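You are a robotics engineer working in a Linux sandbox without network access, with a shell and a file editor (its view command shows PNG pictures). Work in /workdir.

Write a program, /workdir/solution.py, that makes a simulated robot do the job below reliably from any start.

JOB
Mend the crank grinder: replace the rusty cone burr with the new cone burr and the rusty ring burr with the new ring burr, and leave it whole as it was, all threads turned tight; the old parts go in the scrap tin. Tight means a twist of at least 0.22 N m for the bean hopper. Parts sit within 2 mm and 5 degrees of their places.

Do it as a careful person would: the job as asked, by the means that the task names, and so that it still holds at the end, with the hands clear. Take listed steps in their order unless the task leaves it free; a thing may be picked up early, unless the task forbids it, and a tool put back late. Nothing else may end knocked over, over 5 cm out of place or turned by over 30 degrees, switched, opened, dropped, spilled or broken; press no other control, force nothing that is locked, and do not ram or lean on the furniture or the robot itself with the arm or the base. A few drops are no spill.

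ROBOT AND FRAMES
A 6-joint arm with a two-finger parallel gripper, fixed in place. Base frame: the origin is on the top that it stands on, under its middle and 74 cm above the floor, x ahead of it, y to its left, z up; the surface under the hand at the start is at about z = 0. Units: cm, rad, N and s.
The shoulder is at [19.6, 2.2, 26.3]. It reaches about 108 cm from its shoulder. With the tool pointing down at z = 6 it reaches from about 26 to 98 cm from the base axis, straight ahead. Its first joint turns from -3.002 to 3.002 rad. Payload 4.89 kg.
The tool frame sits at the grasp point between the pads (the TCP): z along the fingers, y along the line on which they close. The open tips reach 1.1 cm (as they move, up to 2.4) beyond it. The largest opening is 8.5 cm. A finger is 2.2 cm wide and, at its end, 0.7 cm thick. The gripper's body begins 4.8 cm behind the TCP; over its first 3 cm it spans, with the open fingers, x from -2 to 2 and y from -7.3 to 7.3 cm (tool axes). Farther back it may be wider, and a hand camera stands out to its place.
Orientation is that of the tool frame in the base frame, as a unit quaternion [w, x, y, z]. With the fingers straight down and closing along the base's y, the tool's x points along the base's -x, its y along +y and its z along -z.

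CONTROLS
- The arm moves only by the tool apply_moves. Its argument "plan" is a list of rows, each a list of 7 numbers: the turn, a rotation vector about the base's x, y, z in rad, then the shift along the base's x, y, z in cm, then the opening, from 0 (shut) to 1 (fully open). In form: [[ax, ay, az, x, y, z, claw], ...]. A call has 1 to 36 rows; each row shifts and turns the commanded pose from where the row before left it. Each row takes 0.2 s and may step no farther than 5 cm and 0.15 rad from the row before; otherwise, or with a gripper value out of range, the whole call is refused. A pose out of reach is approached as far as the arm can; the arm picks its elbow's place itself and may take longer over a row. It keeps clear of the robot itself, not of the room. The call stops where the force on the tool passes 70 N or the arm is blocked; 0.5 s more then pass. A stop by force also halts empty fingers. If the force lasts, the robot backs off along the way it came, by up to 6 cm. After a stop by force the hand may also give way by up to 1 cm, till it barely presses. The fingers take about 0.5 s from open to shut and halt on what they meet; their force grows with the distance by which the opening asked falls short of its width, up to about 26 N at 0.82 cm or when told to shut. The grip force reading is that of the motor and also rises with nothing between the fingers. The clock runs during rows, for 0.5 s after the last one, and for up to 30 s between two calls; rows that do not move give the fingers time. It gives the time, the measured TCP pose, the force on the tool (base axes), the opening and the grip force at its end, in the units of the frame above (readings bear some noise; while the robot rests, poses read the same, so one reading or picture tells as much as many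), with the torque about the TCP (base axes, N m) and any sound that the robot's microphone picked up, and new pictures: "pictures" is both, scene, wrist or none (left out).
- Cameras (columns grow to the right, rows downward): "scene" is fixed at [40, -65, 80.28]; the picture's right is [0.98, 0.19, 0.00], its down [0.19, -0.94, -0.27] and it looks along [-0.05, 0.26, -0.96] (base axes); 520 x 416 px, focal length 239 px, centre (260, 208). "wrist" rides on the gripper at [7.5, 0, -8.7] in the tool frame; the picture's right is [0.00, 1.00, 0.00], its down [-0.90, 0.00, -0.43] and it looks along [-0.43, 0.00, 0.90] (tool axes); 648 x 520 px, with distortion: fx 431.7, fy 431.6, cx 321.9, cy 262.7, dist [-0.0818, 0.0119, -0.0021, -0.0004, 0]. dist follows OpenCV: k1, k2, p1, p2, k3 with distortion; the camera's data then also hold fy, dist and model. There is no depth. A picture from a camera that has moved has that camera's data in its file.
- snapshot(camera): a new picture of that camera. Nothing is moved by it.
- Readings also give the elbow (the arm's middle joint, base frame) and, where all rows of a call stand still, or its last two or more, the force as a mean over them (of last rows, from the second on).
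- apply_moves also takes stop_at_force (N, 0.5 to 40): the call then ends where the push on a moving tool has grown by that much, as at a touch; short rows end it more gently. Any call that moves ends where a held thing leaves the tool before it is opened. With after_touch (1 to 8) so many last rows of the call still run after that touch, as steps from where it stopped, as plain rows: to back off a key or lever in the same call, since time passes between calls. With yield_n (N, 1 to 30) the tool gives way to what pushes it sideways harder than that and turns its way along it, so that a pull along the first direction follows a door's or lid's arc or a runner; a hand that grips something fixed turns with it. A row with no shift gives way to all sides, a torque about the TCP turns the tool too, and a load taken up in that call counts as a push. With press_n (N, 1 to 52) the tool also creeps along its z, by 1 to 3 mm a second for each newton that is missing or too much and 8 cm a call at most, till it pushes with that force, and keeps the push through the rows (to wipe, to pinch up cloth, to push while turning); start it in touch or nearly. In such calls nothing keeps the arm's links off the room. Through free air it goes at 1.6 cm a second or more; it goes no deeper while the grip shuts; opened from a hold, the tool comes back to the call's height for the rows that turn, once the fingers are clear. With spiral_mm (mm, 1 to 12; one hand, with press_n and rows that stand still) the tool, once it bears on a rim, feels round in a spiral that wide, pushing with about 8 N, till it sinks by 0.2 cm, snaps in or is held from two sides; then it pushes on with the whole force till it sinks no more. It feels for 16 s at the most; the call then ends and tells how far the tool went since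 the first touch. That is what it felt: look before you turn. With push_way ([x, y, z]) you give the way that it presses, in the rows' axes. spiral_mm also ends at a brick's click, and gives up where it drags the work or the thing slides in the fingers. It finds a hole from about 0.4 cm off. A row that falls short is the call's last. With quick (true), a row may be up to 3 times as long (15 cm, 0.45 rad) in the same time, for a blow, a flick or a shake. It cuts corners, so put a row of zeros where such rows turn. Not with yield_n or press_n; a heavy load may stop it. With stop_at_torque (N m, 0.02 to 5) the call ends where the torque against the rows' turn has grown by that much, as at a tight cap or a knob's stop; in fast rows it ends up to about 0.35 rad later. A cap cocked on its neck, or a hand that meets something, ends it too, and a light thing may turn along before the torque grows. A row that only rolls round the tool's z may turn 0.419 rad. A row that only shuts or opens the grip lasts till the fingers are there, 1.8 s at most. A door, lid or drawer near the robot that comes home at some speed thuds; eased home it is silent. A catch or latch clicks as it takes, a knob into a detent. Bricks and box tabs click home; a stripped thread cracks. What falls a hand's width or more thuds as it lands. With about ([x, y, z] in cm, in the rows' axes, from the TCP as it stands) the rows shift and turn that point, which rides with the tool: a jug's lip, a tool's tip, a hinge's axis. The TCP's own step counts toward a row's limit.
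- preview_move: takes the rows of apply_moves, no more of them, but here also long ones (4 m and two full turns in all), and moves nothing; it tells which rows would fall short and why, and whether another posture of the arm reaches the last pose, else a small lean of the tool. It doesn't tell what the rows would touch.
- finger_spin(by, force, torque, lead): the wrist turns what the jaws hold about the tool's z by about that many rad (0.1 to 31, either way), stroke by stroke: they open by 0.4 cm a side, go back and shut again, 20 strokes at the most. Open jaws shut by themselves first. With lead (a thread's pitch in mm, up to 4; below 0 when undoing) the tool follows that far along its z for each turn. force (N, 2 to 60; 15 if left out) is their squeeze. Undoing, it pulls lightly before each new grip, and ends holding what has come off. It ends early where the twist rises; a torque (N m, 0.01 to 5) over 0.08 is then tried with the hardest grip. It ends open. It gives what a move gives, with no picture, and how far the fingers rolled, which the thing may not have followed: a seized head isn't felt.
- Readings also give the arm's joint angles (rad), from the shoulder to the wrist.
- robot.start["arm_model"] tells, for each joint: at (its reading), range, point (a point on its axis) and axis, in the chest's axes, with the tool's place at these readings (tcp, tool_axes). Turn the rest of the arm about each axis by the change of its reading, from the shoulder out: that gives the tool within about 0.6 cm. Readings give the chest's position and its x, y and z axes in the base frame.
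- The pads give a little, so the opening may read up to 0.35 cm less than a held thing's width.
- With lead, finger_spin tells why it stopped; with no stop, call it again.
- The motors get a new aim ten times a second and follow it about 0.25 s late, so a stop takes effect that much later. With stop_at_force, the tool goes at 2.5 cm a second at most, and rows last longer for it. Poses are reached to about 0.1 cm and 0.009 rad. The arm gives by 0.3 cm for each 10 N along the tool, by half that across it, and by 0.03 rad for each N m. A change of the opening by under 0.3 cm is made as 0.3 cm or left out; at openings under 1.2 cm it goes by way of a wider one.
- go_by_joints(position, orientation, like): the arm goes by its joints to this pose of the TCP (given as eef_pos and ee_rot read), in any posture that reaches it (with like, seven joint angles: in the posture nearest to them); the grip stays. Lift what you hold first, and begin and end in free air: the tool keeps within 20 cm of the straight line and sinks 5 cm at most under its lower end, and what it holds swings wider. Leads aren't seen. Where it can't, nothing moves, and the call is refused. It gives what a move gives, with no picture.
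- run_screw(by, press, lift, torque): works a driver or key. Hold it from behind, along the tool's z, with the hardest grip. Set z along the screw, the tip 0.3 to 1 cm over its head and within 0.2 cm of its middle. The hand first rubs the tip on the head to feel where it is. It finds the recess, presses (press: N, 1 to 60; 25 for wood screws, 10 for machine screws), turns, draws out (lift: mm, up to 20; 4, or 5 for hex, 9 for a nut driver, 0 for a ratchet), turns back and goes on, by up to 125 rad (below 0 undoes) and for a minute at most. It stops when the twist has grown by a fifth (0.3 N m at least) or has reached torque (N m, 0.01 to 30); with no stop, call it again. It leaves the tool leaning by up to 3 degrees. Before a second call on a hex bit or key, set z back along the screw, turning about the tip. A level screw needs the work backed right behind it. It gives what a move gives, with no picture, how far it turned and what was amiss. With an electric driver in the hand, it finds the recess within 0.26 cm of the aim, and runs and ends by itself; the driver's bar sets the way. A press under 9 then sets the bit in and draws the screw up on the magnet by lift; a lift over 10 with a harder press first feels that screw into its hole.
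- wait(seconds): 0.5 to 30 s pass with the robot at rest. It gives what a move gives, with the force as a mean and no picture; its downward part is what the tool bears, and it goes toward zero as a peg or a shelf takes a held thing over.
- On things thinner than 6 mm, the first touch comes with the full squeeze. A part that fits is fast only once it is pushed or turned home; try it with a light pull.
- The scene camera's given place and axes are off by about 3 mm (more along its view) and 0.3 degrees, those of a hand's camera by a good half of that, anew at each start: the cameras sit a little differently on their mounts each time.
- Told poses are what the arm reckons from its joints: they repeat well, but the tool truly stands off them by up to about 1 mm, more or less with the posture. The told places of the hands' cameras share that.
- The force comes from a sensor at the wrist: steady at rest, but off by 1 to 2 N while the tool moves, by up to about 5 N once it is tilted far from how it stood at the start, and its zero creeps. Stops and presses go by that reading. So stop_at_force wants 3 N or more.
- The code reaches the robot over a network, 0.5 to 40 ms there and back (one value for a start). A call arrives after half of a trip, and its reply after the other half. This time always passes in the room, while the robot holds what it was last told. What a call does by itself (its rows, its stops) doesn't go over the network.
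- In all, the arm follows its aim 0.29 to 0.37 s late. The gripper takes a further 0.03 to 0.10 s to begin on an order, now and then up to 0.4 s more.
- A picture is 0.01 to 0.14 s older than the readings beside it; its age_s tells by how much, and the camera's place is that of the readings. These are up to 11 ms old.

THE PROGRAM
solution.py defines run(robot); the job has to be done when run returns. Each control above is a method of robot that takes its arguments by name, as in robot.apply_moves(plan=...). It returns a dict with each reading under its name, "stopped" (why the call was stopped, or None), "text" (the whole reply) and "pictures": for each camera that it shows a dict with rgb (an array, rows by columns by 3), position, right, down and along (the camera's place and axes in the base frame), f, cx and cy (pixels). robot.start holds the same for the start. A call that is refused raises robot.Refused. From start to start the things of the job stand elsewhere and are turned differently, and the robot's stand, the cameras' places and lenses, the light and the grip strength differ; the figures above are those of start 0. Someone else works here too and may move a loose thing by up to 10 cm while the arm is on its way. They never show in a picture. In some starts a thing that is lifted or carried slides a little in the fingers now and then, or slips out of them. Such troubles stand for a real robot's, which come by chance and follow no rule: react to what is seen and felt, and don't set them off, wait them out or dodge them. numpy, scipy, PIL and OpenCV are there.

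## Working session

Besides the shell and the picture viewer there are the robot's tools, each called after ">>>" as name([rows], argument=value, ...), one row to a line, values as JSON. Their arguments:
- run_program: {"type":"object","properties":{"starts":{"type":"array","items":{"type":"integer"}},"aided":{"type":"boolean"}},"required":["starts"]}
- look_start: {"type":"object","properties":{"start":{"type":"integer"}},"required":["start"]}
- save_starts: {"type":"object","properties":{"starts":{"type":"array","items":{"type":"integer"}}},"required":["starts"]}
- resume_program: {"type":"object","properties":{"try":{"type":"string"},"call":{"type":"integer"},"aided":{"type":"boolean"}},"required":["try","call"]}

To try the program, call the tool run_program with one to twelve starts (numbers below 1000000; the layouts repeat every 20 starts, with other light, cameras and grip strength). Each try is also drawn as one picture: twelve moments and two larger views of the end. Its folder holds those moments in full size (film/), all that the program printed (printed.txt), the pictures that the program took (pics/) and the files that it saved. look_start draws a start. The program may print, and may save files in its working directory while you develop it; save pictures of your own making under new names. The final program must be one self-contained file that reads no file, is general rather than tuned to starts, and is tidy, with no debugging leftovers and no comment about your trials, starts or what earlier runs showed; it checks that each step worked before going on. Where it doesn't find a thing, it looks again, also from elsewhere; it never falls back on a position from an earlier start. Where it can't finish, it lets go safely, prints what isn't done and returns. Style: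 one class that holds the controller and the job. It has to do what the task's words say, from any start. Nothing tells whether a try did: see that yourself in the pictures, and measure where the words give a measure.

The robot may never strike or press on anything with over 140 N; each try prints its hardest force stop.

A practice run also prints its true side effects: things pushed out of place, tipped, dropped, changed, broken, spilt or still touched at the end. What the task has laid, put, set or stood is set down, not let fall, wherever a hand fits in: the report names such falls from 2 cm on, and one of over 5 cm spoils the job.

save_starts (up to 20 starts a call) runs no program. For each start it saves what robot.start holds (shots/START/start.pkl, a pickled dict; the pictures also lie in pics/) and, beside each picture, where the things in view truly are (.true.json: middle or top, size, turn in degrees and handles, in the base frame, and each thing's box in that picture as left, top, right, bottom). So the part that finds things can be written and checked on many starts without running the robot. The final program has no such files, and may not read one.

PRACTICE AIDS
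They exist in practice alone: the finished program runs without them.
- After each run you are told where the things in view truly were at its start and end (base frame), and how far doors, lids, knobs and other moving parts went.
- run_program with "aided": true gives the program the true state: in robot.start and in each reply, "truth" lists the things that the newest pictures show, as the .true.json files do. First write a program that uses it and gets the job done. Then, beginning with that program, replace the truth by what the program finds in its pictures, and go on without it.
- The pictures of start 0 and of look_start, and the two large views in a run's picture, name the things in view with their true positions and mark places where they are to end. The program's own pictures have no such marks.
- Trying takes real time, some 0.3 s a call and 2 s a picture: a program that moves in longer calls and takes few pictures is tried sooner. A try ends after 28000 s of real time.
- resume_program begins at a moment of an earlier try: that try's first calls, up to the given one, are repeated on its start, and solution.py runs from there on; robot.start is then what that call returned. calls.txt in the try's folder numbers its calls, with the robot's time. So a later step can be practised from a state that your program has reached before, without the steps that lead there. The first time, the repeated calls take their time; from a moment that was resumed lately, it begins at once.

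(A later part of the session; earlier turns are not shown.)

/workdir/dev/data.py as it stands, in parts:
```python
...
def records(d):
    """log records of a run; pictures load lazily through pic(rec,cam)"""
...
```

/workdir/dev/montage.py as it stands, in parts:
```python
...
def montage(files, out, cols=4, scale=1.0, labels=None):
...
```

View /workdir/view/a.png

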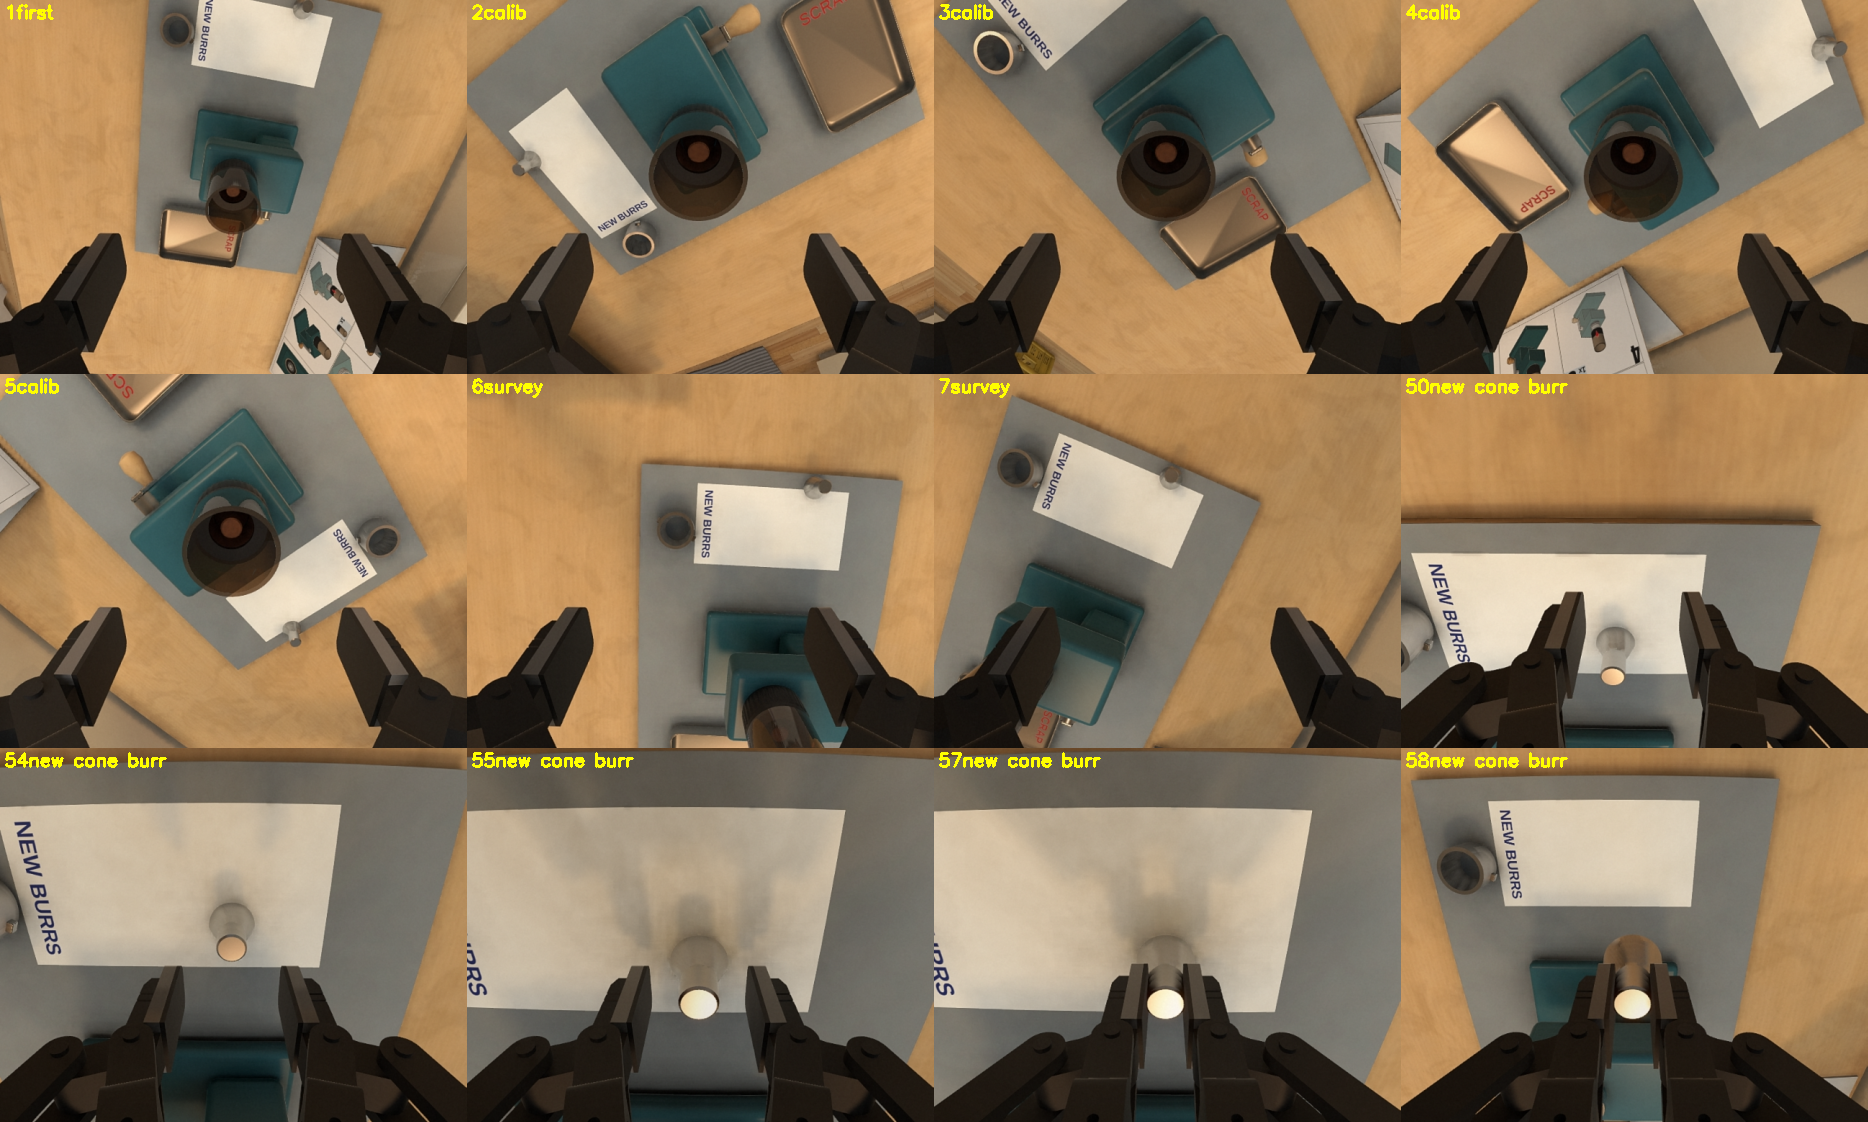

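```bash
cd /workdir; ls; ls dev src runs; cat dev/base.py dev/logwrap.py dev/q1.py dev/data.py dev/vis.py dev/montage.py
```

```text
dev
montage.py
pics
py
runs
shots
solution.py
src
start0
view
dev:
base.py
data.py
e1.py
e2.py
e3.py
e4.py
e5.py
e6.py
e7.py
e8.py
e9.py
logwrap.py
montage.py
q1.py
slides.py
vis.py

runs:
002_start1
003_start11
004_start2
005_start2
006_start2
007_start2
008_start2
009_start2
010_start13
011_start13
012_start0
012_start1
012_start3
012_start4
012_start5
012_start6
012_start7
012_start8

src:
import numpy as np, cv2, pickle
from scipy.spatial.transform import Rotation as Rot
np.set_printoptions(precision=3, suppress=True, linewidth=160)

def quat_R(q): return Rot.from_quat([q[1],q[2],q[3],q[0]]).as_matrix()
def R_quat(R):
    x,y,z,w=Rot.from_matrix(R).as_quat(); return [w,x,y,z]
def Rz(a): return Rot.from_rotvec([0,0,a]).as_matrix()
DOWN=np.diag([-1.,1,-1])
def down(yaw): return Rz(yaw)@DOWN
CAM_P=np.array([7.5,0,-8.7])
CAM_R=np.array([[0,1,0],[-0.9026,0,-0.4305],[-0.4305,0,0.9026]]).T
def unit(v): v=np.array(v,float); return v/np.linalg.norm(v)
def cam_pose(target,along,right,dist):
    a=unit(along); r=unit(np.array(right,float)-a*np.dot(a,right)); d=np.cross(a,r)
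    R=np.stack([r,d,a],1)@CAM_R.T
    R=Rot.from_matrix(R).as_matrix()
    return np.array(target)-a*dist-R@CAM_P,R
class Dev:
    def __init__(s,robot):
        s.r=robot; s.last=robot.start; s.claw=min(1,s.last['width']/8.5); s.n=0
    @property
    def p(s): return np.array(s.last['eef_pos'])
    @property
    def R(s): return quat_R(s.last['ee_rot'])
    def show(s,tag=''):
        l=s.last
        print(tag,'t',l['time'],'p',l['eef_pos'],'q',l['ee_rot'],'F',l['contact_force'],'T',l['ft_torque'],'w',l['width'],'g',l['grip_force'],[x[:110] for x in l['text'].split('\n') if x.split(':')[0] not in ('time','eef_pos','ee_rot','contact_force','ft_torque','width','grip_force','joint angles','elbow','chest position','chest axes',"joints allow a turn about the tool's z of")])
    def rows(s,plan,**k):
        s.last=s.r.apply_moves(plan=[[float(x) for x in r] for r in plan],**k); return s.last
    def go(s,p=None,R=None,step=3.0,turn=0.12,**k):
        p=s.p if p is None else np.array(p,float); R=s.R if R is None else R
        d=p-s.p; w=Rot.from_matrix(R@s.R.T).as_rotvec()
        n=int(max(1,np.ceil(np.linalg.norm(d)/step),np.ceil(np.linalg.norm(w)/turn)))
        plan=[[*(w/n),*(d/n),s.claw]]*n
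        for i in range(0,n,36):
            s.rows(plan[i:i+36],**k)
            if s.last['stopped']: break
    def grip(s,w):
        s.claw=float(np.clip(w/8.5,0,1)); s.rows([[0]*6+[s.claw]])
    def snap(s,name,cam='wrist'):
        o=s.r.snapshot(camera=cam)
        pic=o['pictures'][cam]
        pickle.dump(dict(pic=pic,p=s.p,R=s.R,width=s.last['width'],truth=o.get('truth')),open(f'{name}.pkl','wb'))
        cv2.imwrite(f'{name}.png',pic['rgb'][:,:,::-1]); return pic
    def truth(s,*names):
        o=s.r.snapshot(camera='wrist'); o2=s.r.snapshot(camera='scene')
        T={}
        for t in (o.get('truth') or [])+(o2.get('truth') or []):
            if 'centre' in t: T[t['name']]=t
        for n in names:
            for k,t in T.items():
                if n in k: print('   TRUE',k,t['centre'],t.get('yaw'),t.get('tilt'),t.get('foot_top_z'))
        return T
    def look(s,t,yaw,dist,name,tilt=0):
        R=down(yaw)@Rot.from_rotvec([0,tilt,0]).as_matrix()
        p=np.array(t)-R@(CAM_P+CAM_R[:,2]*dist)
        s.go(p,R); s.snap(name)


class Logged:
    """Development only: records every reply."""
    def __init__(self, robot):
        self._r = robot; self.start = robot.start; self.Refused = robot.Refused
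        self.log = []; self.tag = ''; self.true = {}; self.n = 0; self._note('start', {}, robot.start)
    def _note(self, name, kw, out):
        rec = {k: v for k, v in out.items() if k != 'pictures'}
        rec['pictures'] = {c: {k: v for k, v in p.items() if k != 'rgb'} for c, p in (out.get('pictures') or {}).items()}
        rec['call'] = name; rec['kw'] = kw; rec['tag'] = self.tag
        self.log.append(rec)
        for t in out.get('truth') or []:
            if 'centre' in t: self.true[t['name']] = t
    def save(self):
        import pickle
        pickle.dump(self.log, open('log.pkl', 'wb'))
    def __getattr__(self, name):
        f = getattr(self._r, name)
        def g(**kw):
            out = f(**kw); self._note(name, kw, out); return out
        return g

def wrap(a): return (a+np.pi)%(2*np.pi)-np.pi
def split(R):
    z=R[:,2]; ax=np.cross([0,0,-1.],z); s=np.linalg.norm(ax)
    sw=ax/s*np.arctan2(s,-z[2]) if s>1e-9 else np.zeros(3)
    Y=Rot.from_rotvec(-sw).as_matrix()@R@DOWN
    return sw,np.arctan2(Y[1,0],Y[0,0])
def pose(yaw,pitch=0): return down(yaw)@Rot.from_rotvec([0,pitch,0]).as_matrix()
class Q(Dev):
    def __init__(s,robot):
        super().__init__(robot); s.cp=s.p; s.cR=s.R; s.seen={}
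    def bearing(s,p,R=DOWN):
        w=np.array(p)-24.2*R[:,2]; return np.arctan2(w[1],w[0]-6)-np.arcsin(13.4/np.hypot(w[0]-6,w[1]))
    def roll(s,p,R): return wrap(s.bearing(p,R)-split(R)[1])
    def rows(s,plan,**k):
        super().rows(plan,**k); s.watch()
    def watch(s):
        for t in s.last.get('truth') or []:
            if 'size' not in t or 'centre' not in t: continue
            n=t['name']; c=np.array(t['centre']); rel=(c-s.p)@s.R
            o=s.seen.get(n)
            if o is not None:
                dw=np.linalg.norm(c-o[0]); dr=np.linalg.norm(rel-o[1])
                if (dw>0.25 and dr>0.25) or abs(t['tilt']-o[2])>2: print('   CHANGE',s.r.tag,s.last['time'],n,o[0],'->',c,'rel',o[1],'->',rel,'tilt',t['tilt'],'w',s.last['width'],s.last['stopped'],s.last.get('sound'))
            s.seen[n]=(c,rel,t['tilt'])
    def move(s,p=None,R=None,step=3.0,pic=None,**k):
        p=s.cp if p is None else np.array(p,float); R=s.cR if R is None else R
        s0,y0=split(s.cR); s1,y1=split(R)
        dy=s.roll(s.cp,s.cR)-s.roll(p,R)+s.bearing(p,R)-s.bearing(s.cp,s.cR)
        n=int(max(1,np.ceil(np.linalg.norm(p-s.cp)/step),np.ceil((abs(dy)+np.linalg.norm(s1-s0))/0.14)))
        Rs=[Rot.from_rotvec(s0+(s1-s0)*t).as_matrix()@down(y0+dy*t) for t in np.linspace(0,1,n+1)]
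        plan=[[*Rot.from_matrix(b@a.T).as_rotvec(),*((p-s.cp)/n),s.claw] for a,b in zip(Rs,Rs[1:])]
        if pic: plan+=[[0]*6+[s.claw]]*2
        for i in range(0,len(plan),36):
            kk=dict(k)
            if pic and i+36>=len(plan): kk['pictures']=pic
            s.rows(plan[i:i+36],**kk)
            if s.last['stopped']: break
        if s.last['stopped'] or 'out of reach' in s.last['text']:
            if 'as much as was asked' not in str(s.last['stopped']): s.show('  !'+s.r.tag)
            s.cp=s.p; s.cR=s.R
        else: s.cp=p+0.4*(s.p-p); s.cR=R
    def up(s,z,**k): s.move([*s.cp[:2],z],**k)
    def spin(s,**k):
        s.last=s.r.finger_spin(**k); s.watch(); s.cp=s.p; s.cR=s.R; s.claw=0 if s.last['width']<6.2 else s.last['width']/8.5
    def view(s,t,R,dist):
        ray=CAM_R@[0,-0.1,1]
        s.move(np.array(t)-R@(CAM_P+ray*dist),R,pic='wrist')
    def T(s,n): return s.r.true[n]
def job(robot):
    d=Q(robot); r=robot
    h=d.T('bean hopper'); A=np.array([*h['centre'][:2],0]); gy=np.radians(h['yaw'])
    G=lambda x,y,z=0: A+Rz(gy)@[x,y,z]
    b=d.bearing(A)
    r.tag='first'; d.view(G(0,0,5),down(b),48)
    r.tag='calib'
    for j in (-2.3,-0.8,0.8,2.3): d.move(A+[0,0,30],down(b+j),pic='wrist')
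    r.tag='survey'
    for y in (-8,8): d.view(G(-16,y,2),pose(d.bearing(G(-16,y)),0.25),38)
    d.up(28); A=np.array([*d.T('crank grinder')['centre'][:2],0])-Rz(gy)@[0,1.5,0]
    A=np.array([*d.T('bean hopper')['centre'][:2],0])
    r.tag='unscrew'; d.move(A+[0,0,28],down(b)); d.up(19.5); d.grip(0)
    for i in range(3):
        d.spin(by=-25,force=30,lead=-3); d.show('spin')
        if d.last['width']<6.2: break
    def held(w):
        return abs(d.last['width']-w)<0.3
    def near(y0,p):
        return min((y0,y0+np.pi),key=lambda y:abs(d.roll(p,down(y))))
    def carry(p,R,z,w):
        d.up(z,pic='wrist',step=2)
        if not held(w): return False
        d.move([*p[:2],z],R,pic='wrist',step=2)
        return held(w)
    def lost(n):
        d.show('LOST '+n); r.tag='lost'; d.grip(8.5); d.up(30,pic='both'); 
        for j in (-1.5,1.5): d.move(A+[0,0,36],down(b+j),pic='both')
        print(d.T(n))
    r.tag='park'; P=G(17.5,12.5); yp=near(gy+np.pi/2,P)
    if not carry(P,down(yp),26,5.9): return lost('bean hopper')
    d.up(9); d.up(5,step=0.3,stop_at_force=4); d.show('parked'); d.grip(8.5); d.up(24,pic='wrist')
    for n,w,z,dy in (('rusty ring burr',4.3,17.2,-3.3),('rusty cone burr',1.6,17.9,3)):
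        r.tag=n; y=near(gy,A); d.move(A+[0,0,24],down(y),pic='wrist'); d.grip(w+1.6); c=d.T(n)['centre']; d.move([c[0],c[1],z],step=1,pic='wrist'); d.grip(0); d.move(pic='wrist')
        t=d.T('scrap tin'); P=np.array(t['centre'])+Rz(np.radians(t['yaw']))@[0,dy,0]
        if not carry(P,down(near(gy+np.pi/2,P)),22,w): return lost(n)
        t=d.T('scrap tin'); P=np.array(t['centre'])+Rz(np.radians(t['yaw']))@[0,dy,0]; d.move([*P[:2],22])
        d.up(7.5,pic='wrist'); d.up(4,step=0.3,stop_at_force=4); d.show('scrapped'); d.grip(w+1.2); d.up(22,pic='wrist')
    for n,w,z in (('new cone burr',1.6,4.3),('new ring burr',4.3,3.6)):
        r.tag='seat '+n; d.grip(8.5); d.move(A+[0,0,22],down(near(gy,A)),pic='wrist')
        r.tag=n; c=np.array(d.T(n)['centre']); b2=d.bearing(c)
        for j in (-1,1): d.view(c,down(b2+j),33)
        for k in range(3):
            c=np.array(d.T(n)['centre']); g=(c-A)@Rz(gy)
            y=gy if abs(g[0])-4>abs(g[1]-2.25)-6.25 else gy+np.pi/2*np.sign(-g[1])
            if abs(d.roll(c,down(y)))>2.8: y+=0.6*np.sign(d.roll(c,down(y)))
            d.move([*c[:2],22],down(y)); d.grip(w+2.5); d.up(10,pic='wrist',stop_at_force=8)
            if np.linalg.norm(d.T(n)['centre']-c)<0.5: break
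            d.up(22)
        d.up(d.T(n)['foot_top_z'][0]+z,step=1,stop_at_force=6,pic='wrist'); d.grip(0); d.move(pic='wrist'); d.show('grasp')
        A=np.array([*d.T('crank grinder')['centre'][:2],0])-Rz(gy)@[0,1.5,0]
        per=np.pi/3 if w<2 else np.pi
        y1=y+gy-np.radians(d.T(n)['yaw']); y1=min((y1+per*k for k in range(-12,12)),key=lambda v:abs(d.roll(A,down(v))))
        if not carry(A,down(y1),22,w): return lost(n)
        d.move(d.cp+[*(A-d.T(n)['centre'])[:2],0])
        d.up(13.4+z,step=0.2,stop_at_force=8,pic='wrist'); d.show('insert'); d.grip(w+1.5); d.up(22,pic='wrist'); print('   ',d.T(n))
    r.tag='hopper'; d.grip(8.5); n='bean hopper'; c=np.array(d.T(n)['centre']); d.view(c,down(yp),28)
    for k in range(3):
        c=np.array(d.T(n)['centre']); d.move([*c[:2],22],down(yp)); d.up(14,pic='wrist')
        if np.linalg.norm(d.T(n)['centre']-c)<0.5: break
    d.up(6.8,step=1,stop_at_force=6,pic='wrist'); d.grip(0); d.move(pic='wrist')
    A=np.array([*d.T('crank grinder')['centre'][:2],0])-Rz(gy)@[0,1.5,0]
    if not carry(A,down(b),25,5.9): return lost(n)
    d.move(d.cp+[*(A-d.T(n)['centre'])[:2],0])
    d.up(19,step=0.2,stop_at_force=4,pic='wrist'); d.show('on neck'); print('   ',d.T(n))
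    d.spin(by=28,force=30,lead=3,torque=0.32); d.show('spin'); print('   ',d.T(n))
    r.tag='end'; d.grip(8.5); d.up(30); d.move(A+[0,0,30],down(b+0.8),pic='both')
def run(robot):
    import time; t0=time.time()
    r=Logged(robot)
    try: job(r)
    finally: r.save(); print('real',time.time()-t0)
import glob, pickle, cv2, numpy as np, os
def records(d):
    """log records of a run; pictures load lazily through pic(rec,cam)"""
    L=pickle.load(open(d+'/log.pkl','rb'))
    files={c:sorted(glob.glob(f'{d}/pics/*_{c}.png'),key=lambda f:int(os.path.basename(f).split('_')[0])) for c in ('wrist','scene')}
    k={'wrist':0,'scene':0}; last=None; true={}
    for i,r in enumerate(L):
        r['i']=i
        if 'eef_pos' in r: last=r
        r['state']=last
        for t in r.get('truth') or []:
            if 'centre' in t: true[t['name']]=t
        r['true']=dict(true); r['now']={t['name']:t for t in r.get('truth') or [] if 'centre' in t}
        for c,p in r['pictures'].items():
            p['file']=files[c][k[c]] if k[c]<len(files[c]) else None; k[c]+=1
    return L
def pic(r,c='wrist'):
    p=dict(r['pictures'][c]); p['rgb']=cv2.imread(p['file'])[:,:,::-1].copy(); return p
import numpy as np, cv2, pickle
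from base import *
def load(f): return pickle.load(open(f,'rb'))
def proj(pic,P):
    P=np.asarray(P,float); d=P-pic['position']
    M=np.stack([pic['right'],pic['down'],pic['along']],1)
    c=d@M; x=c[...,0]/c[...,2]; y=c[...,1]/c[...,2]
    if 'dist' in pic:
        k1,k2,p1,p2,k3=pic['dist']; r=x*x+y*y; g=1+k1*r+k2*r*r+k3*r**3
        x,y=x*g+2*p1*x*y+p2*(r+2*x*x), y*g+p1*(r+2*y*y)+2*p2*x*y
    return np.stack([pic['f']*x+pic['cx'],pic.get('fy',pic['f'])*y+pic['cy']],-1)
def ray(pic,u,v):
    K=np.array([[pic['f'],0,pic['cx']],[0,pic.get('fy',pic['f']),pic['cy']],[0,0,1]])
    x,y=cv2.undistortPoints(np.array([[[u,v]]],float),K,np.array(pic.get('dist',[0]*5),float))[0,0]
    return pic['right']*x+pic['down']*y+pic['along']
def onz(pic,u,v,z):
    r=ray(pic,u,v); return pic['position']+r*(z-pic['position'][2])/r[2]
def circle(c,r,n=72):
    a=np.linspace(0,2*np.pi,n); return np.array(c)+r*np.stack([np.cos(a),np.sin(a),0*a],1)
def rect(x0,x1,y0,y1,z,n=20):
    c=np.array([[x0,y0,z],[x1,y0,z],[x1,y1,z],[x0,y1,z],[x0,y0,z]],float)
    return np.concatenate([np.linspace(c[i],c[i+1],n) for i in range(4)])
def overlay(pic,curves,s=3,crop=None,gain=1):
    im=cv2.resize(np.clip(pic['rgb'][:,:,::-1]*float(gain),0,255).astype(np.uint8),None,fx=s,fy=s,interpolation=cv2.INTER_CUBIC)
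    for k,c in enumerate(curves):
        q=(proj(pic,c)+0.5)*s-0.5
        for p in q:
            if np.all(np.isfinite(p)) and abs(p).max()<1e5: cv2.circle(im,(int(round(p[0])),int(round(p[1]))),1,[(0,255,0),(0,0,255),(255,255,0),(255,0,255),(0,255,255)][k%5],-1)
    if crop is not None: im=im[crop[1]*s:crop[3]*s,crop[0]*s:crop[2]*s]
    return im
import sys, cv2, numpy as np
def montage(files, out, cols=4, scale=1.0, labels=None):
    ims=[cv2.imread(f) if isinstance(f,str) else f for f in files]
    ims=[cv2.resize(i,None,fx=scale,fy=scale,interpolation=cv2.INTER_CUBIC if scale>1 else cv2.INTER_AREA) for i in ims]
    h=max(i.shape[0] for i in ims); w=max(i.shape[1] for i in ims)
    rows=(len(ims)+cols-1)//cols
    M=np.zeros((rows*h,cols*w,3),np.uint8)
    for k,i in enumerate(ims):
        i=i.copy()
        cv2.putText(i,str(labels[k] if labels else k),(4,18),0,0.6,(0,255,255),2)
        M[k//cols*h:k//cols*h+i.shape[0],k%cols*w:k%cols*w+i.shape[1]]=i
    cv2.imwrite(out,M)
```

View /workdir/start0/pics/000_scene.png

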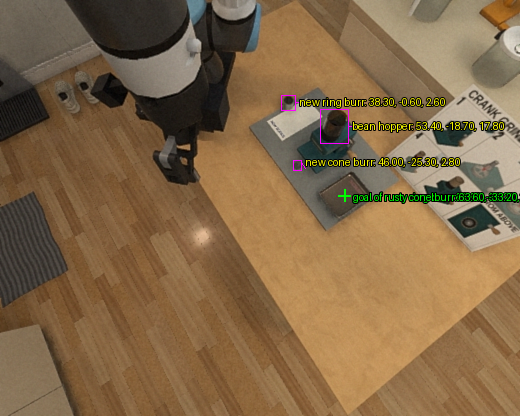

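```bash
cd /workdir; cat > /tmp/a.py <<'E'
from data import *; from montage import *
import sys
L=records('runs/012_start0')
R=[r for r in L if 'wrist' in r['pictures']]
print(len(R))
for k,r in enumerate(R): print(k,r['i'],r['tag'],r['state']['eef_pos'],r['state']['width'],list(r['now']))
montage([r['pictures']['wrist']['file'] for r in R[:20]],'view/a.png',5,0.6)
montage([r['pictures']['wrist']['file'] for r in R[20:40]],'view/b.png',5,0.6,labels=list(range(20,40)))
montage([r['pictures']['wrist']['file'] for r in R[40:]],'view/c.png',5,0.6,labels=list(range(40,60)))
print(L[0]['truth']); print(L[0]['arm_model']); print(L[0]['pictures'])
E
./py /tmp/a.py
```

```text
18
0 0  [27.65, -48.78, 47.57] 8.53 ['new cone burr', 'new ring burr', 'bean hopper']
1 1 first [46.25, -13.29, 41.64] 8.53 ['new cone burr', 'new ring burr', 'bean hopper', 'rusty cone burr', 'rusty ring burr', 'crank grinder', 'grinder crank', 'grinder repair board']
2 2 calib [53.44, -18.59, 29.93] 8.53 ['new cone burr', 'new ring burr', 'bean hopper', 'rusty cone burr', 'rusty ring burr', 'crank grinder', 'grinder crank', 'grinder repair board', 'scrap tin']
3 3 calib [53.43, -18.6, 29.99] 8.53 ['new cone burr', 'new ring burr', 'bean hopper', 'rusty cone burr', 'rusty ring burr', 'crank grinder', 'grinder crank', 'grinder repair board', 'scrap tin']
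4 4 calib [53.43, -18.61, 29.96] 8.53 ['new cone burr', 'new ring burr', 'bean hopper', 'rusty cone burr', 'rusty ring burr', 'crank grinder', 'grinder crank', 'grinder repair board', 'scrap tin']
5 5 calib [53.41, -18.61, 29.92] 8.53 ['new cone burr', 'new ring burr', 'bean hopper', 'rusty cone burr', 'rusty ring burr', 'crank grinder', 'grinder crank', 'grinder repair board', 'scrap tin']
6 6 survey [37.41, -14.03, 29.8] 8.53 ['new cone burr', 'new ring burr', 'bean hopper', 'crank grinder', 'grinder crank', 'grinder repair board', 'scrap tin']
7 7 survey [49.12, -2.21, 29.78] 8.53 ['new cone burr', 'new ring burr', 'bean hopper', 'crank grinder', 'grinder crank', 'grinder repair board', 'scrap tin']
8 14 park [53.28, -18.75, 26.01] 5.92 ['new cone burr', 'new ring burr', 'bean hopper', 'rusty ring burr', 'crank grinder', 'grinder crank', 'grinder repair board', 'scrap tin']
9 15 park [74.61, -22.29, 26.01] 5.92 ['new cone burr', 'new ring burr', 'bean hopper', 'grinder crank', 'crank grinder', 'scrap tin', 'grinder leaflet', 'grinder repair board', 'vacuum jar lid', 'vacuum storage jar']
10 19 park [74.63, -22.3, 23.91] 2.28 ['new cone burr', 'new ring burr', 'bean hopper', 'grinder crank', 'crank grinder', 'scrap tin', 'grinder leaflet', 'grinder repair board', 'vacuum jar lid', 'vacuum storage jar']
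11 20 rusty ring burr [53.28, -18.72, 23.9] 2.28 ['new cone burr', 'new ring burr', 'bean hopper', 'rusty ring burr', 'crank grinder', 'grinder crank', 'grinder repair board', 'scrap tin']
12 22 rusty ring burr [53.35, -18.77, 21.21] 2.28 ['new cone burr', 'new ring burr', 'bean hopper', 'rusty ring burr', 'crank grinder', 'grinder crank', 'grinder repair board', 'scrap tin']
13 24 rusty ring burr [53.36, -18.75, 21.09] 0.0 ['new cone burr', 'new ring burr', 'bean hopper', 'crank grinder', 'grinder crank', 'grinder repair board', 'scrap tin']
14 25 rusty ring burr [53.36, -18.75, 22.0] 0.0 ['new cone burr', 'new ring burr', 'bean hopper', 'rusty ring burr', 'crank grinder', 'grinder crank', 'grinder repair board', 'scrap tin']
15 27 lost [53.41, -18.78, 30.0] 8.53 ['new cone burr', 'new ring burr', 'bean hopper', 'rusty cone burr', 'rusty ring burr', 'crank grinder', 'grinder crank', 'grinder repair board', 'scrap tin']
16 28 lost [53.36, -18.72, 35.94] 8.53 ['new cone burr', 'new ring burr', 'bean hopper', 'rusty cone burr', 'rusty ring burr', 'crank grinder', 'grinder crank', 'grinder repair board', 'scrap tin']
17 29 lost [53.42, -18.7, 35.92] 8.53 ['new cone burr', 'new ring burr', 'bean hopper', 'rusty cone burr', 'rusty ring burr', 'crank grinder', 'grinder crank', 'grinder repair board', 'scrap tin']Traceback (most recent call last):
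  File "/tmp/a.py", line 8, in <module>
    montage([r['pictures']['wrist']['file'] for r in R[20:40]],'view/b.png',5,0.6,labels=list(range(20,40)))
    ~~~~~~~^^^^^^^^^^^^^^^^^^^^^^^^^^^^^^^^^^^^^^^^^^^^^^^^^^^^^^^^^^^^^^^^^^^^^^^^^^^^^^^^^^^^^^^^^^^^^^^^^
  File "/workdir/dev/montage.py", line 5, in montage
    h=max(i.shape[0] for i in ims); w=max(i.shape[1] for i in ims)
ValueError: max() iterable argument is empty
```

View /workdir/view/a.png

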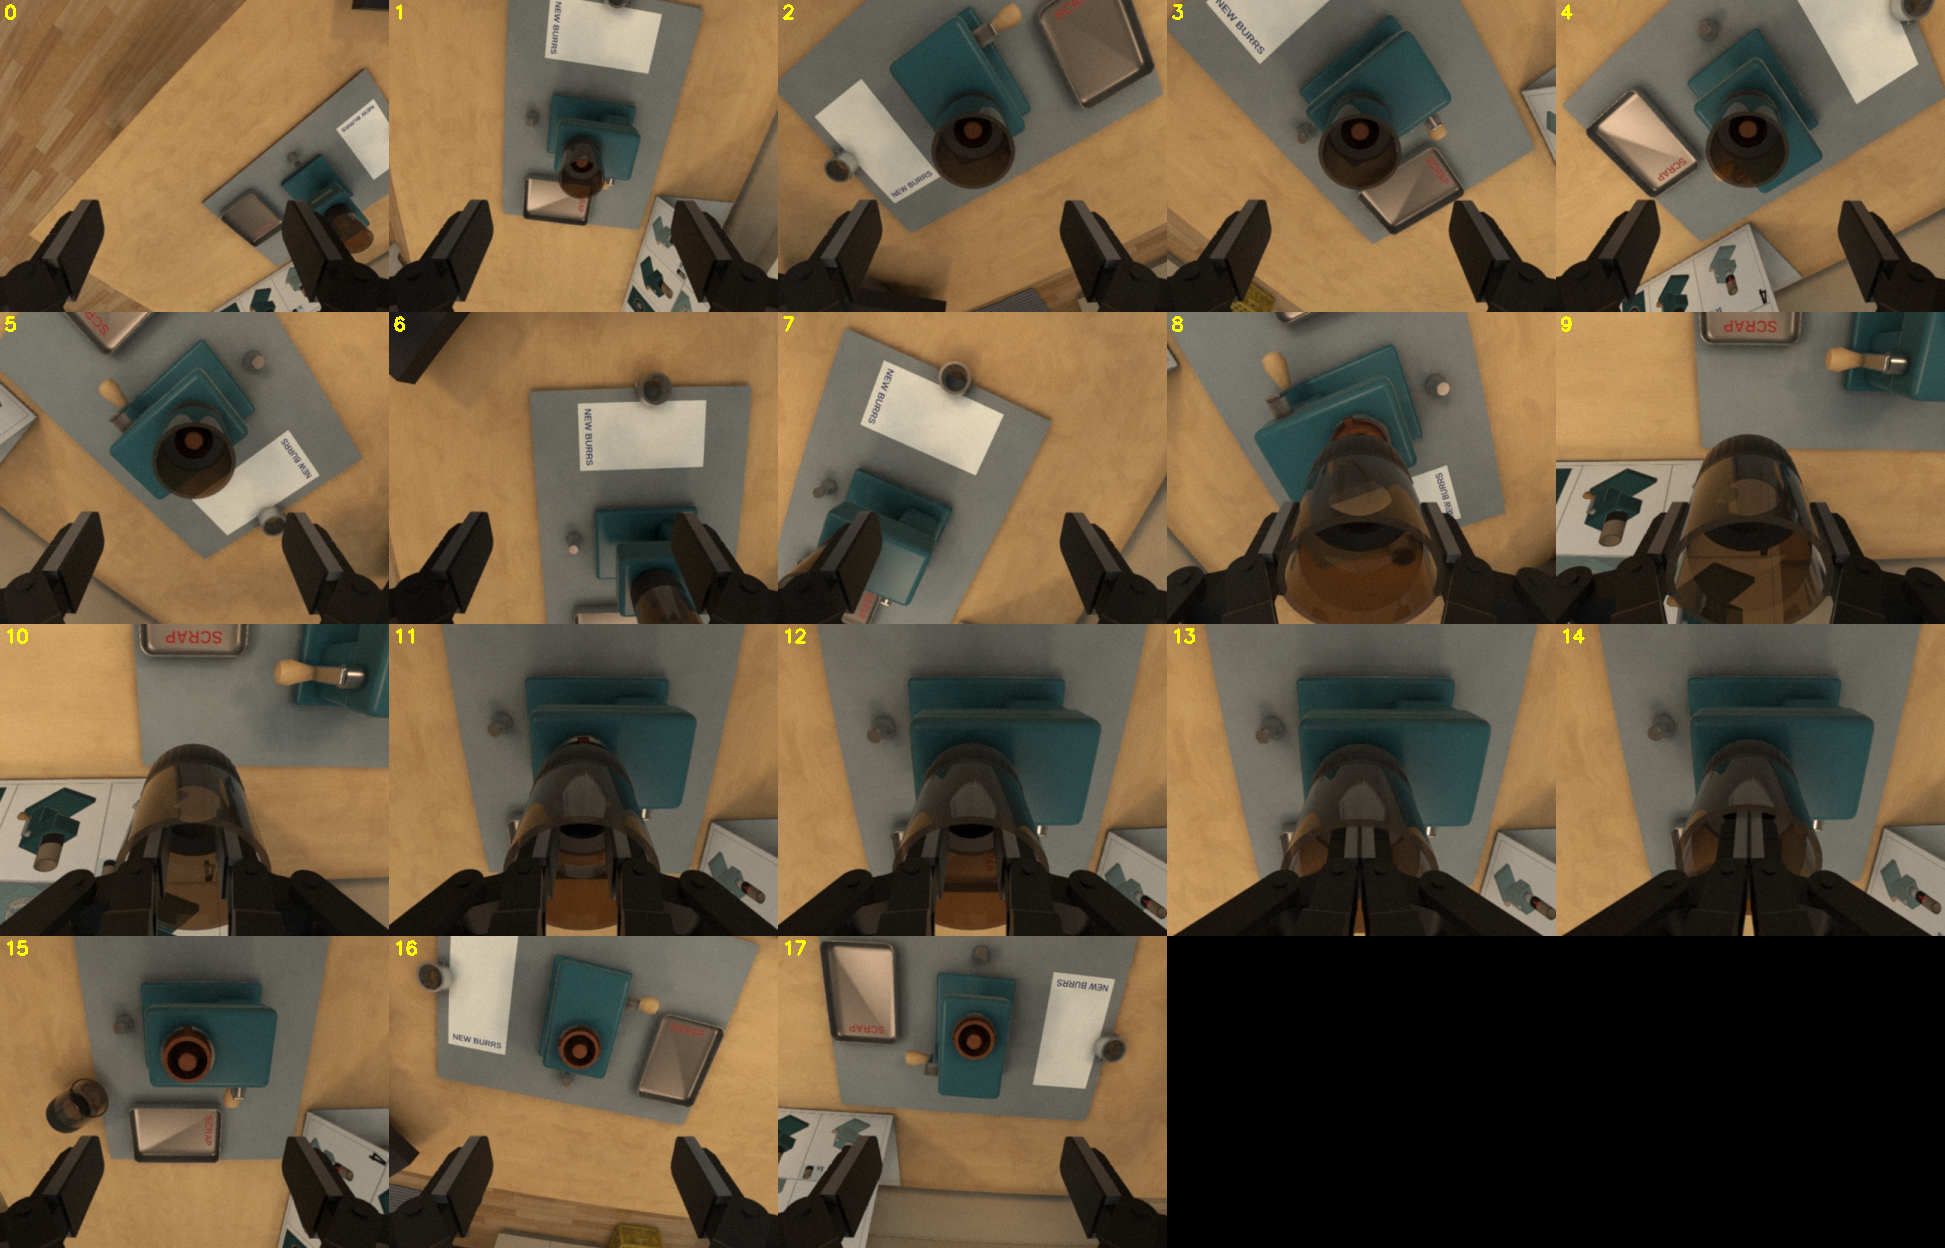

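View /workdir/view/b.png

```text
The path /workdir/view/b.png does not exist. Please provide a valid path.
```

View /workdir/view/c.png

```text
The path /workdir/view/c.png does not exist. Please provide a valid path.
```

```bash
cd /workdir; cat > /tmp/a.py <<'E'
from data import *; from montage import *
import sys
for s in (0,1,3,4,5,6,7,8):
    L=records(f'runs/012_start{s}')
    R=[r for r in L if 'wrist' in r['pictures']]
    print(s,len(R),R[-1]['tag'])
L=records('runs/012_start4')
R=[r for r in L if 'wrist' in r['pictures']]
for k,r in enumerate(R): print(k,r['i'],r['tag'],r['state']['eef_pos'],r['state']['width'])
montage([r['pictures']['wrist']['file'] for r in R[:20]],'view/a.png',5,0.6)
montage([r['pictures']['wrist']['file'] for r in R[20:40]],'view/b.png',5,0.6,labels=list(range(20,40)))
montage([r['pictures']['wrist']['file'] for r in R[40:]],'view/c.png',5,0.6,labels=list(range(40,60)))
print(L[0]['truth']); print(L[0]['arm_model']); print(L[0]['pictures'])
E
./py /tmp/a.py
```

```text
0 18 lost
1 13 lost
3 54 end
4 53 end
5 45 lost
6 53 end
7 36 lost
8 53 end
0 0  [28.54, -50.33, 40.48] 8.51
1 1 first [53.01, -14.0, 41.63] 8.51
2 2 calib [60.48, -18.78, 29.99] 8.51
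3 3 calib [60.53, -18.81, 29.92] 8.51
4 4 calib [60.54, -18.81, 29.95] 8.51
5 5 calib [60.55, -18.81, 29.93] 8.51
6 6 survey [44.7, -13.97, 29.78] 8.51
7 7 survey [56.26, -2.24, 29.75] 8.51
8 14 park [60.36, -18.85, 26.03] 5.92
9 15 park [81.66, -22.35, 25.99] 5.92
10 19 park [81.7, -22.39, 24.02] 8.51
11 20 rusty ring burr [60.58, -18.75, 23.99] 8.51
12 22 rusty ring burr [60.41, -18.81, 17.25] 5.92
13 24 rusty ring burr [60.4, -18.8, 17.27] 4.32
14 25 rusty ring burr [60.42, -18.79, 21.97] 4.32
15 26 rusty ring burr [68.35, -35.57, 21.97] 4.32
16 28 rusty ring burr [68.4, -35.58, 7.48] 4.32
17 31 rusty ring burr [68.38, -35.61, 21.95] 5.5
18 32 rusty cone burr [60.4, -18.79, 24.02] 5.5
19 34 rusty cone burr [60.4, -18.79, 17.9] 3.23
20 36 rusty cone burr [60.42, -18.77, 17.91] 1.6
21 37 rusty cone burr [60.4, -18.79, 22.01] 1.6
22 38 rusty cone burr [72.75, -31.18, 21.97] 1.6
23 40 rusty cone burr [72.74, -31.1, 7.52] 1.6
24 43 rusty cone burr [72.78, -31.19, 22.0] 2.75
25 45 seat new cone burr [60.54, -18.82, 21.98] 8.51
26 46 new cone burr [49.26, -19.41, 25.28] 8.51
27 47 new cone burr [44.88, -23.95, 25.3] 8.51
28 50 new cone burr [48.53, -23.09, 10.0] 4.06
29 51 new cone burr [48.55, -23.09, 5.39] 4.06
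30 53 new cone burr [48.55, -23.09, 5.39] 1.57
31 54 new cone burr [48.55, -23.07, 22.03] 1.57
32 55 new cone burr [60.46, -18.83, 22.01] 1.57
33 57 new cone burr [60.45, -18.79, 17.88] 1.57
34 59 new cone burr [60.45, -18.78, 21.99] 3.17
35 61 seat new ring burr [60.45, -18.78, 21.97] 8.48
36 62 new ring burr [55.97, 0.92, 25.18] 8.48
37 63 new ring burr [54.0, -5.13, 25.13] 8.48
38 66 new ring burr [56.85, -2.67, 10.07] 6.78
39 67 new ring burr [56.91, -2.68, 4.73] 6.78
40 69 new ring burr [56.9, -2.67, 4.74] 4.32
41 70 new ring burr [56.87, -2.65, 22.0] 4.32
42 71 new ring burr [60.39, -18.83, 22.02] 4.32
43 73 new ring burr [60.43, -18.75, 17.23] 4.32
44 75 new ring burr [60.45, -18.75, 21.9] 5.82
45 77 hopper [80.24, -23.86, 22.86] 8.51
46 79 hopper [81.68, -22.41, 13.99] 8.51
47 80 hopper [81.68, -22.45, 6.77] 8.51
48 82 hopper [81.68, -22.45, 6.81] 5.92
49 83 hopper [81.72, -22.41, 24.96] 5.92
50 84 hopper [60.49, -18.79, 24.96] 5.92
51 86 hopper [60.44, -18.77, 20.38] 5.92
52 90 end [60.38, -18.72, 30.01] 8.51
[{'name': 'new cone burr', 'centre': [48.5, -23.1, 2.8], 'size': [2.8, 2.8, 3.4], 'yaw': -85.0, 'tilt': 0, 'foot_top_z': [1.1, 4.5]}, {'name': 'new ring burr', 'centre': [56.9, -2.7, 2.6], 'size': [5.1, 4.3, 3.0], 'yaw': 167.0, 'tilt': 0, 'foot_top_z': [1.1, 4.1]}, {'name': 'bean hopper', 'centre': [60.5, -18.8, 17.8], 'size': [5.9, 5.9, 8.0], 'yaw': -45.0, 'tilt': 0, 'foot_top_z': [13.8, 21.8]}, {'name': 'scrap tin', 'top': [70.7, -33.2, 1.5], 'size': [10.4, 14.4], 'yaw': -45.0}]
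{'at': [-1.39504, 0.10577, 0.0, 1.56434, 1.67063, 1.57062, -1.39452], 'range': [[-2.96706, 2.96706], [-1.65806, 1.95477], [0.0, 0.0], [0.03491, 2.86234], [-1.15192, 4.76475], [-2.96706, 2.96706], [-3.05433, 3.05433]], 'point': [[6.0, 0.0, 0.0], [19.59, 2.41, 0.0], [19.59, 2.41, 0.0], [7.47, -4.29, 42.27], [14.3, -42.7, 38.38], [26.8, -40.48, 38.38], [28.55, -50.33, 28.38]], 'axis': [[0.0, 0.0, 1.0], [0.9846, 0.1749, 0.0], [0.0, 0.0, 0.0], [0.9846, 0.1749, 0.0], [-0.9846, -0.1749, 0.0], [-0.1749, 0.9846, -0.0005], [0.0002, -0.0004, -1.0]], 'slides': [False, False, False, False, False, False, False], 'tcp': [28.55, -50.33, 14.18], 'tool_axes': [[-1.0, 0.0005, -0.0002], [0.0005, 1.0, -0.0004], [0.0002, -0.0004, -1.0]]}
{'scene': {'position': array([ 40.  , -65.  ,  64.28]), 'right': array([0.9768, 0.214 , 0.    ]), 'down': array([ 0.1907, -0.8705, -0.4537]), 'along': array([-0.0971,  0.4432, -0.8912]), 'f': 257.4, 'cx': 260.0, 'cy': 208.0, 'age_s': 0.1, 'file': 'runs/012_start4/pics/000_scene.png'}, 'wrist': {'position': array([ 20.98, -50.31,  49.32]), 'right': array([1.6e-03, 1.0e+00, 2.0e-04]), 'down': array([ 0.9025, -0.0015,  0.4306]), 'along': array([ 4.306e-01, -6.000e-04, -9.025e-01]), 'f': 431.7, 'cx': 321.9, 'cy': 262.7, 'fy': 431.6, 'dist': array([-0.0818,  0.0119, -0.0021, -0.0004,  0.    ]), 'model': 'radial', 'age_s': 0.104, 'file': 'runs/012_start4/pics/000_wrist.png'}}
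```

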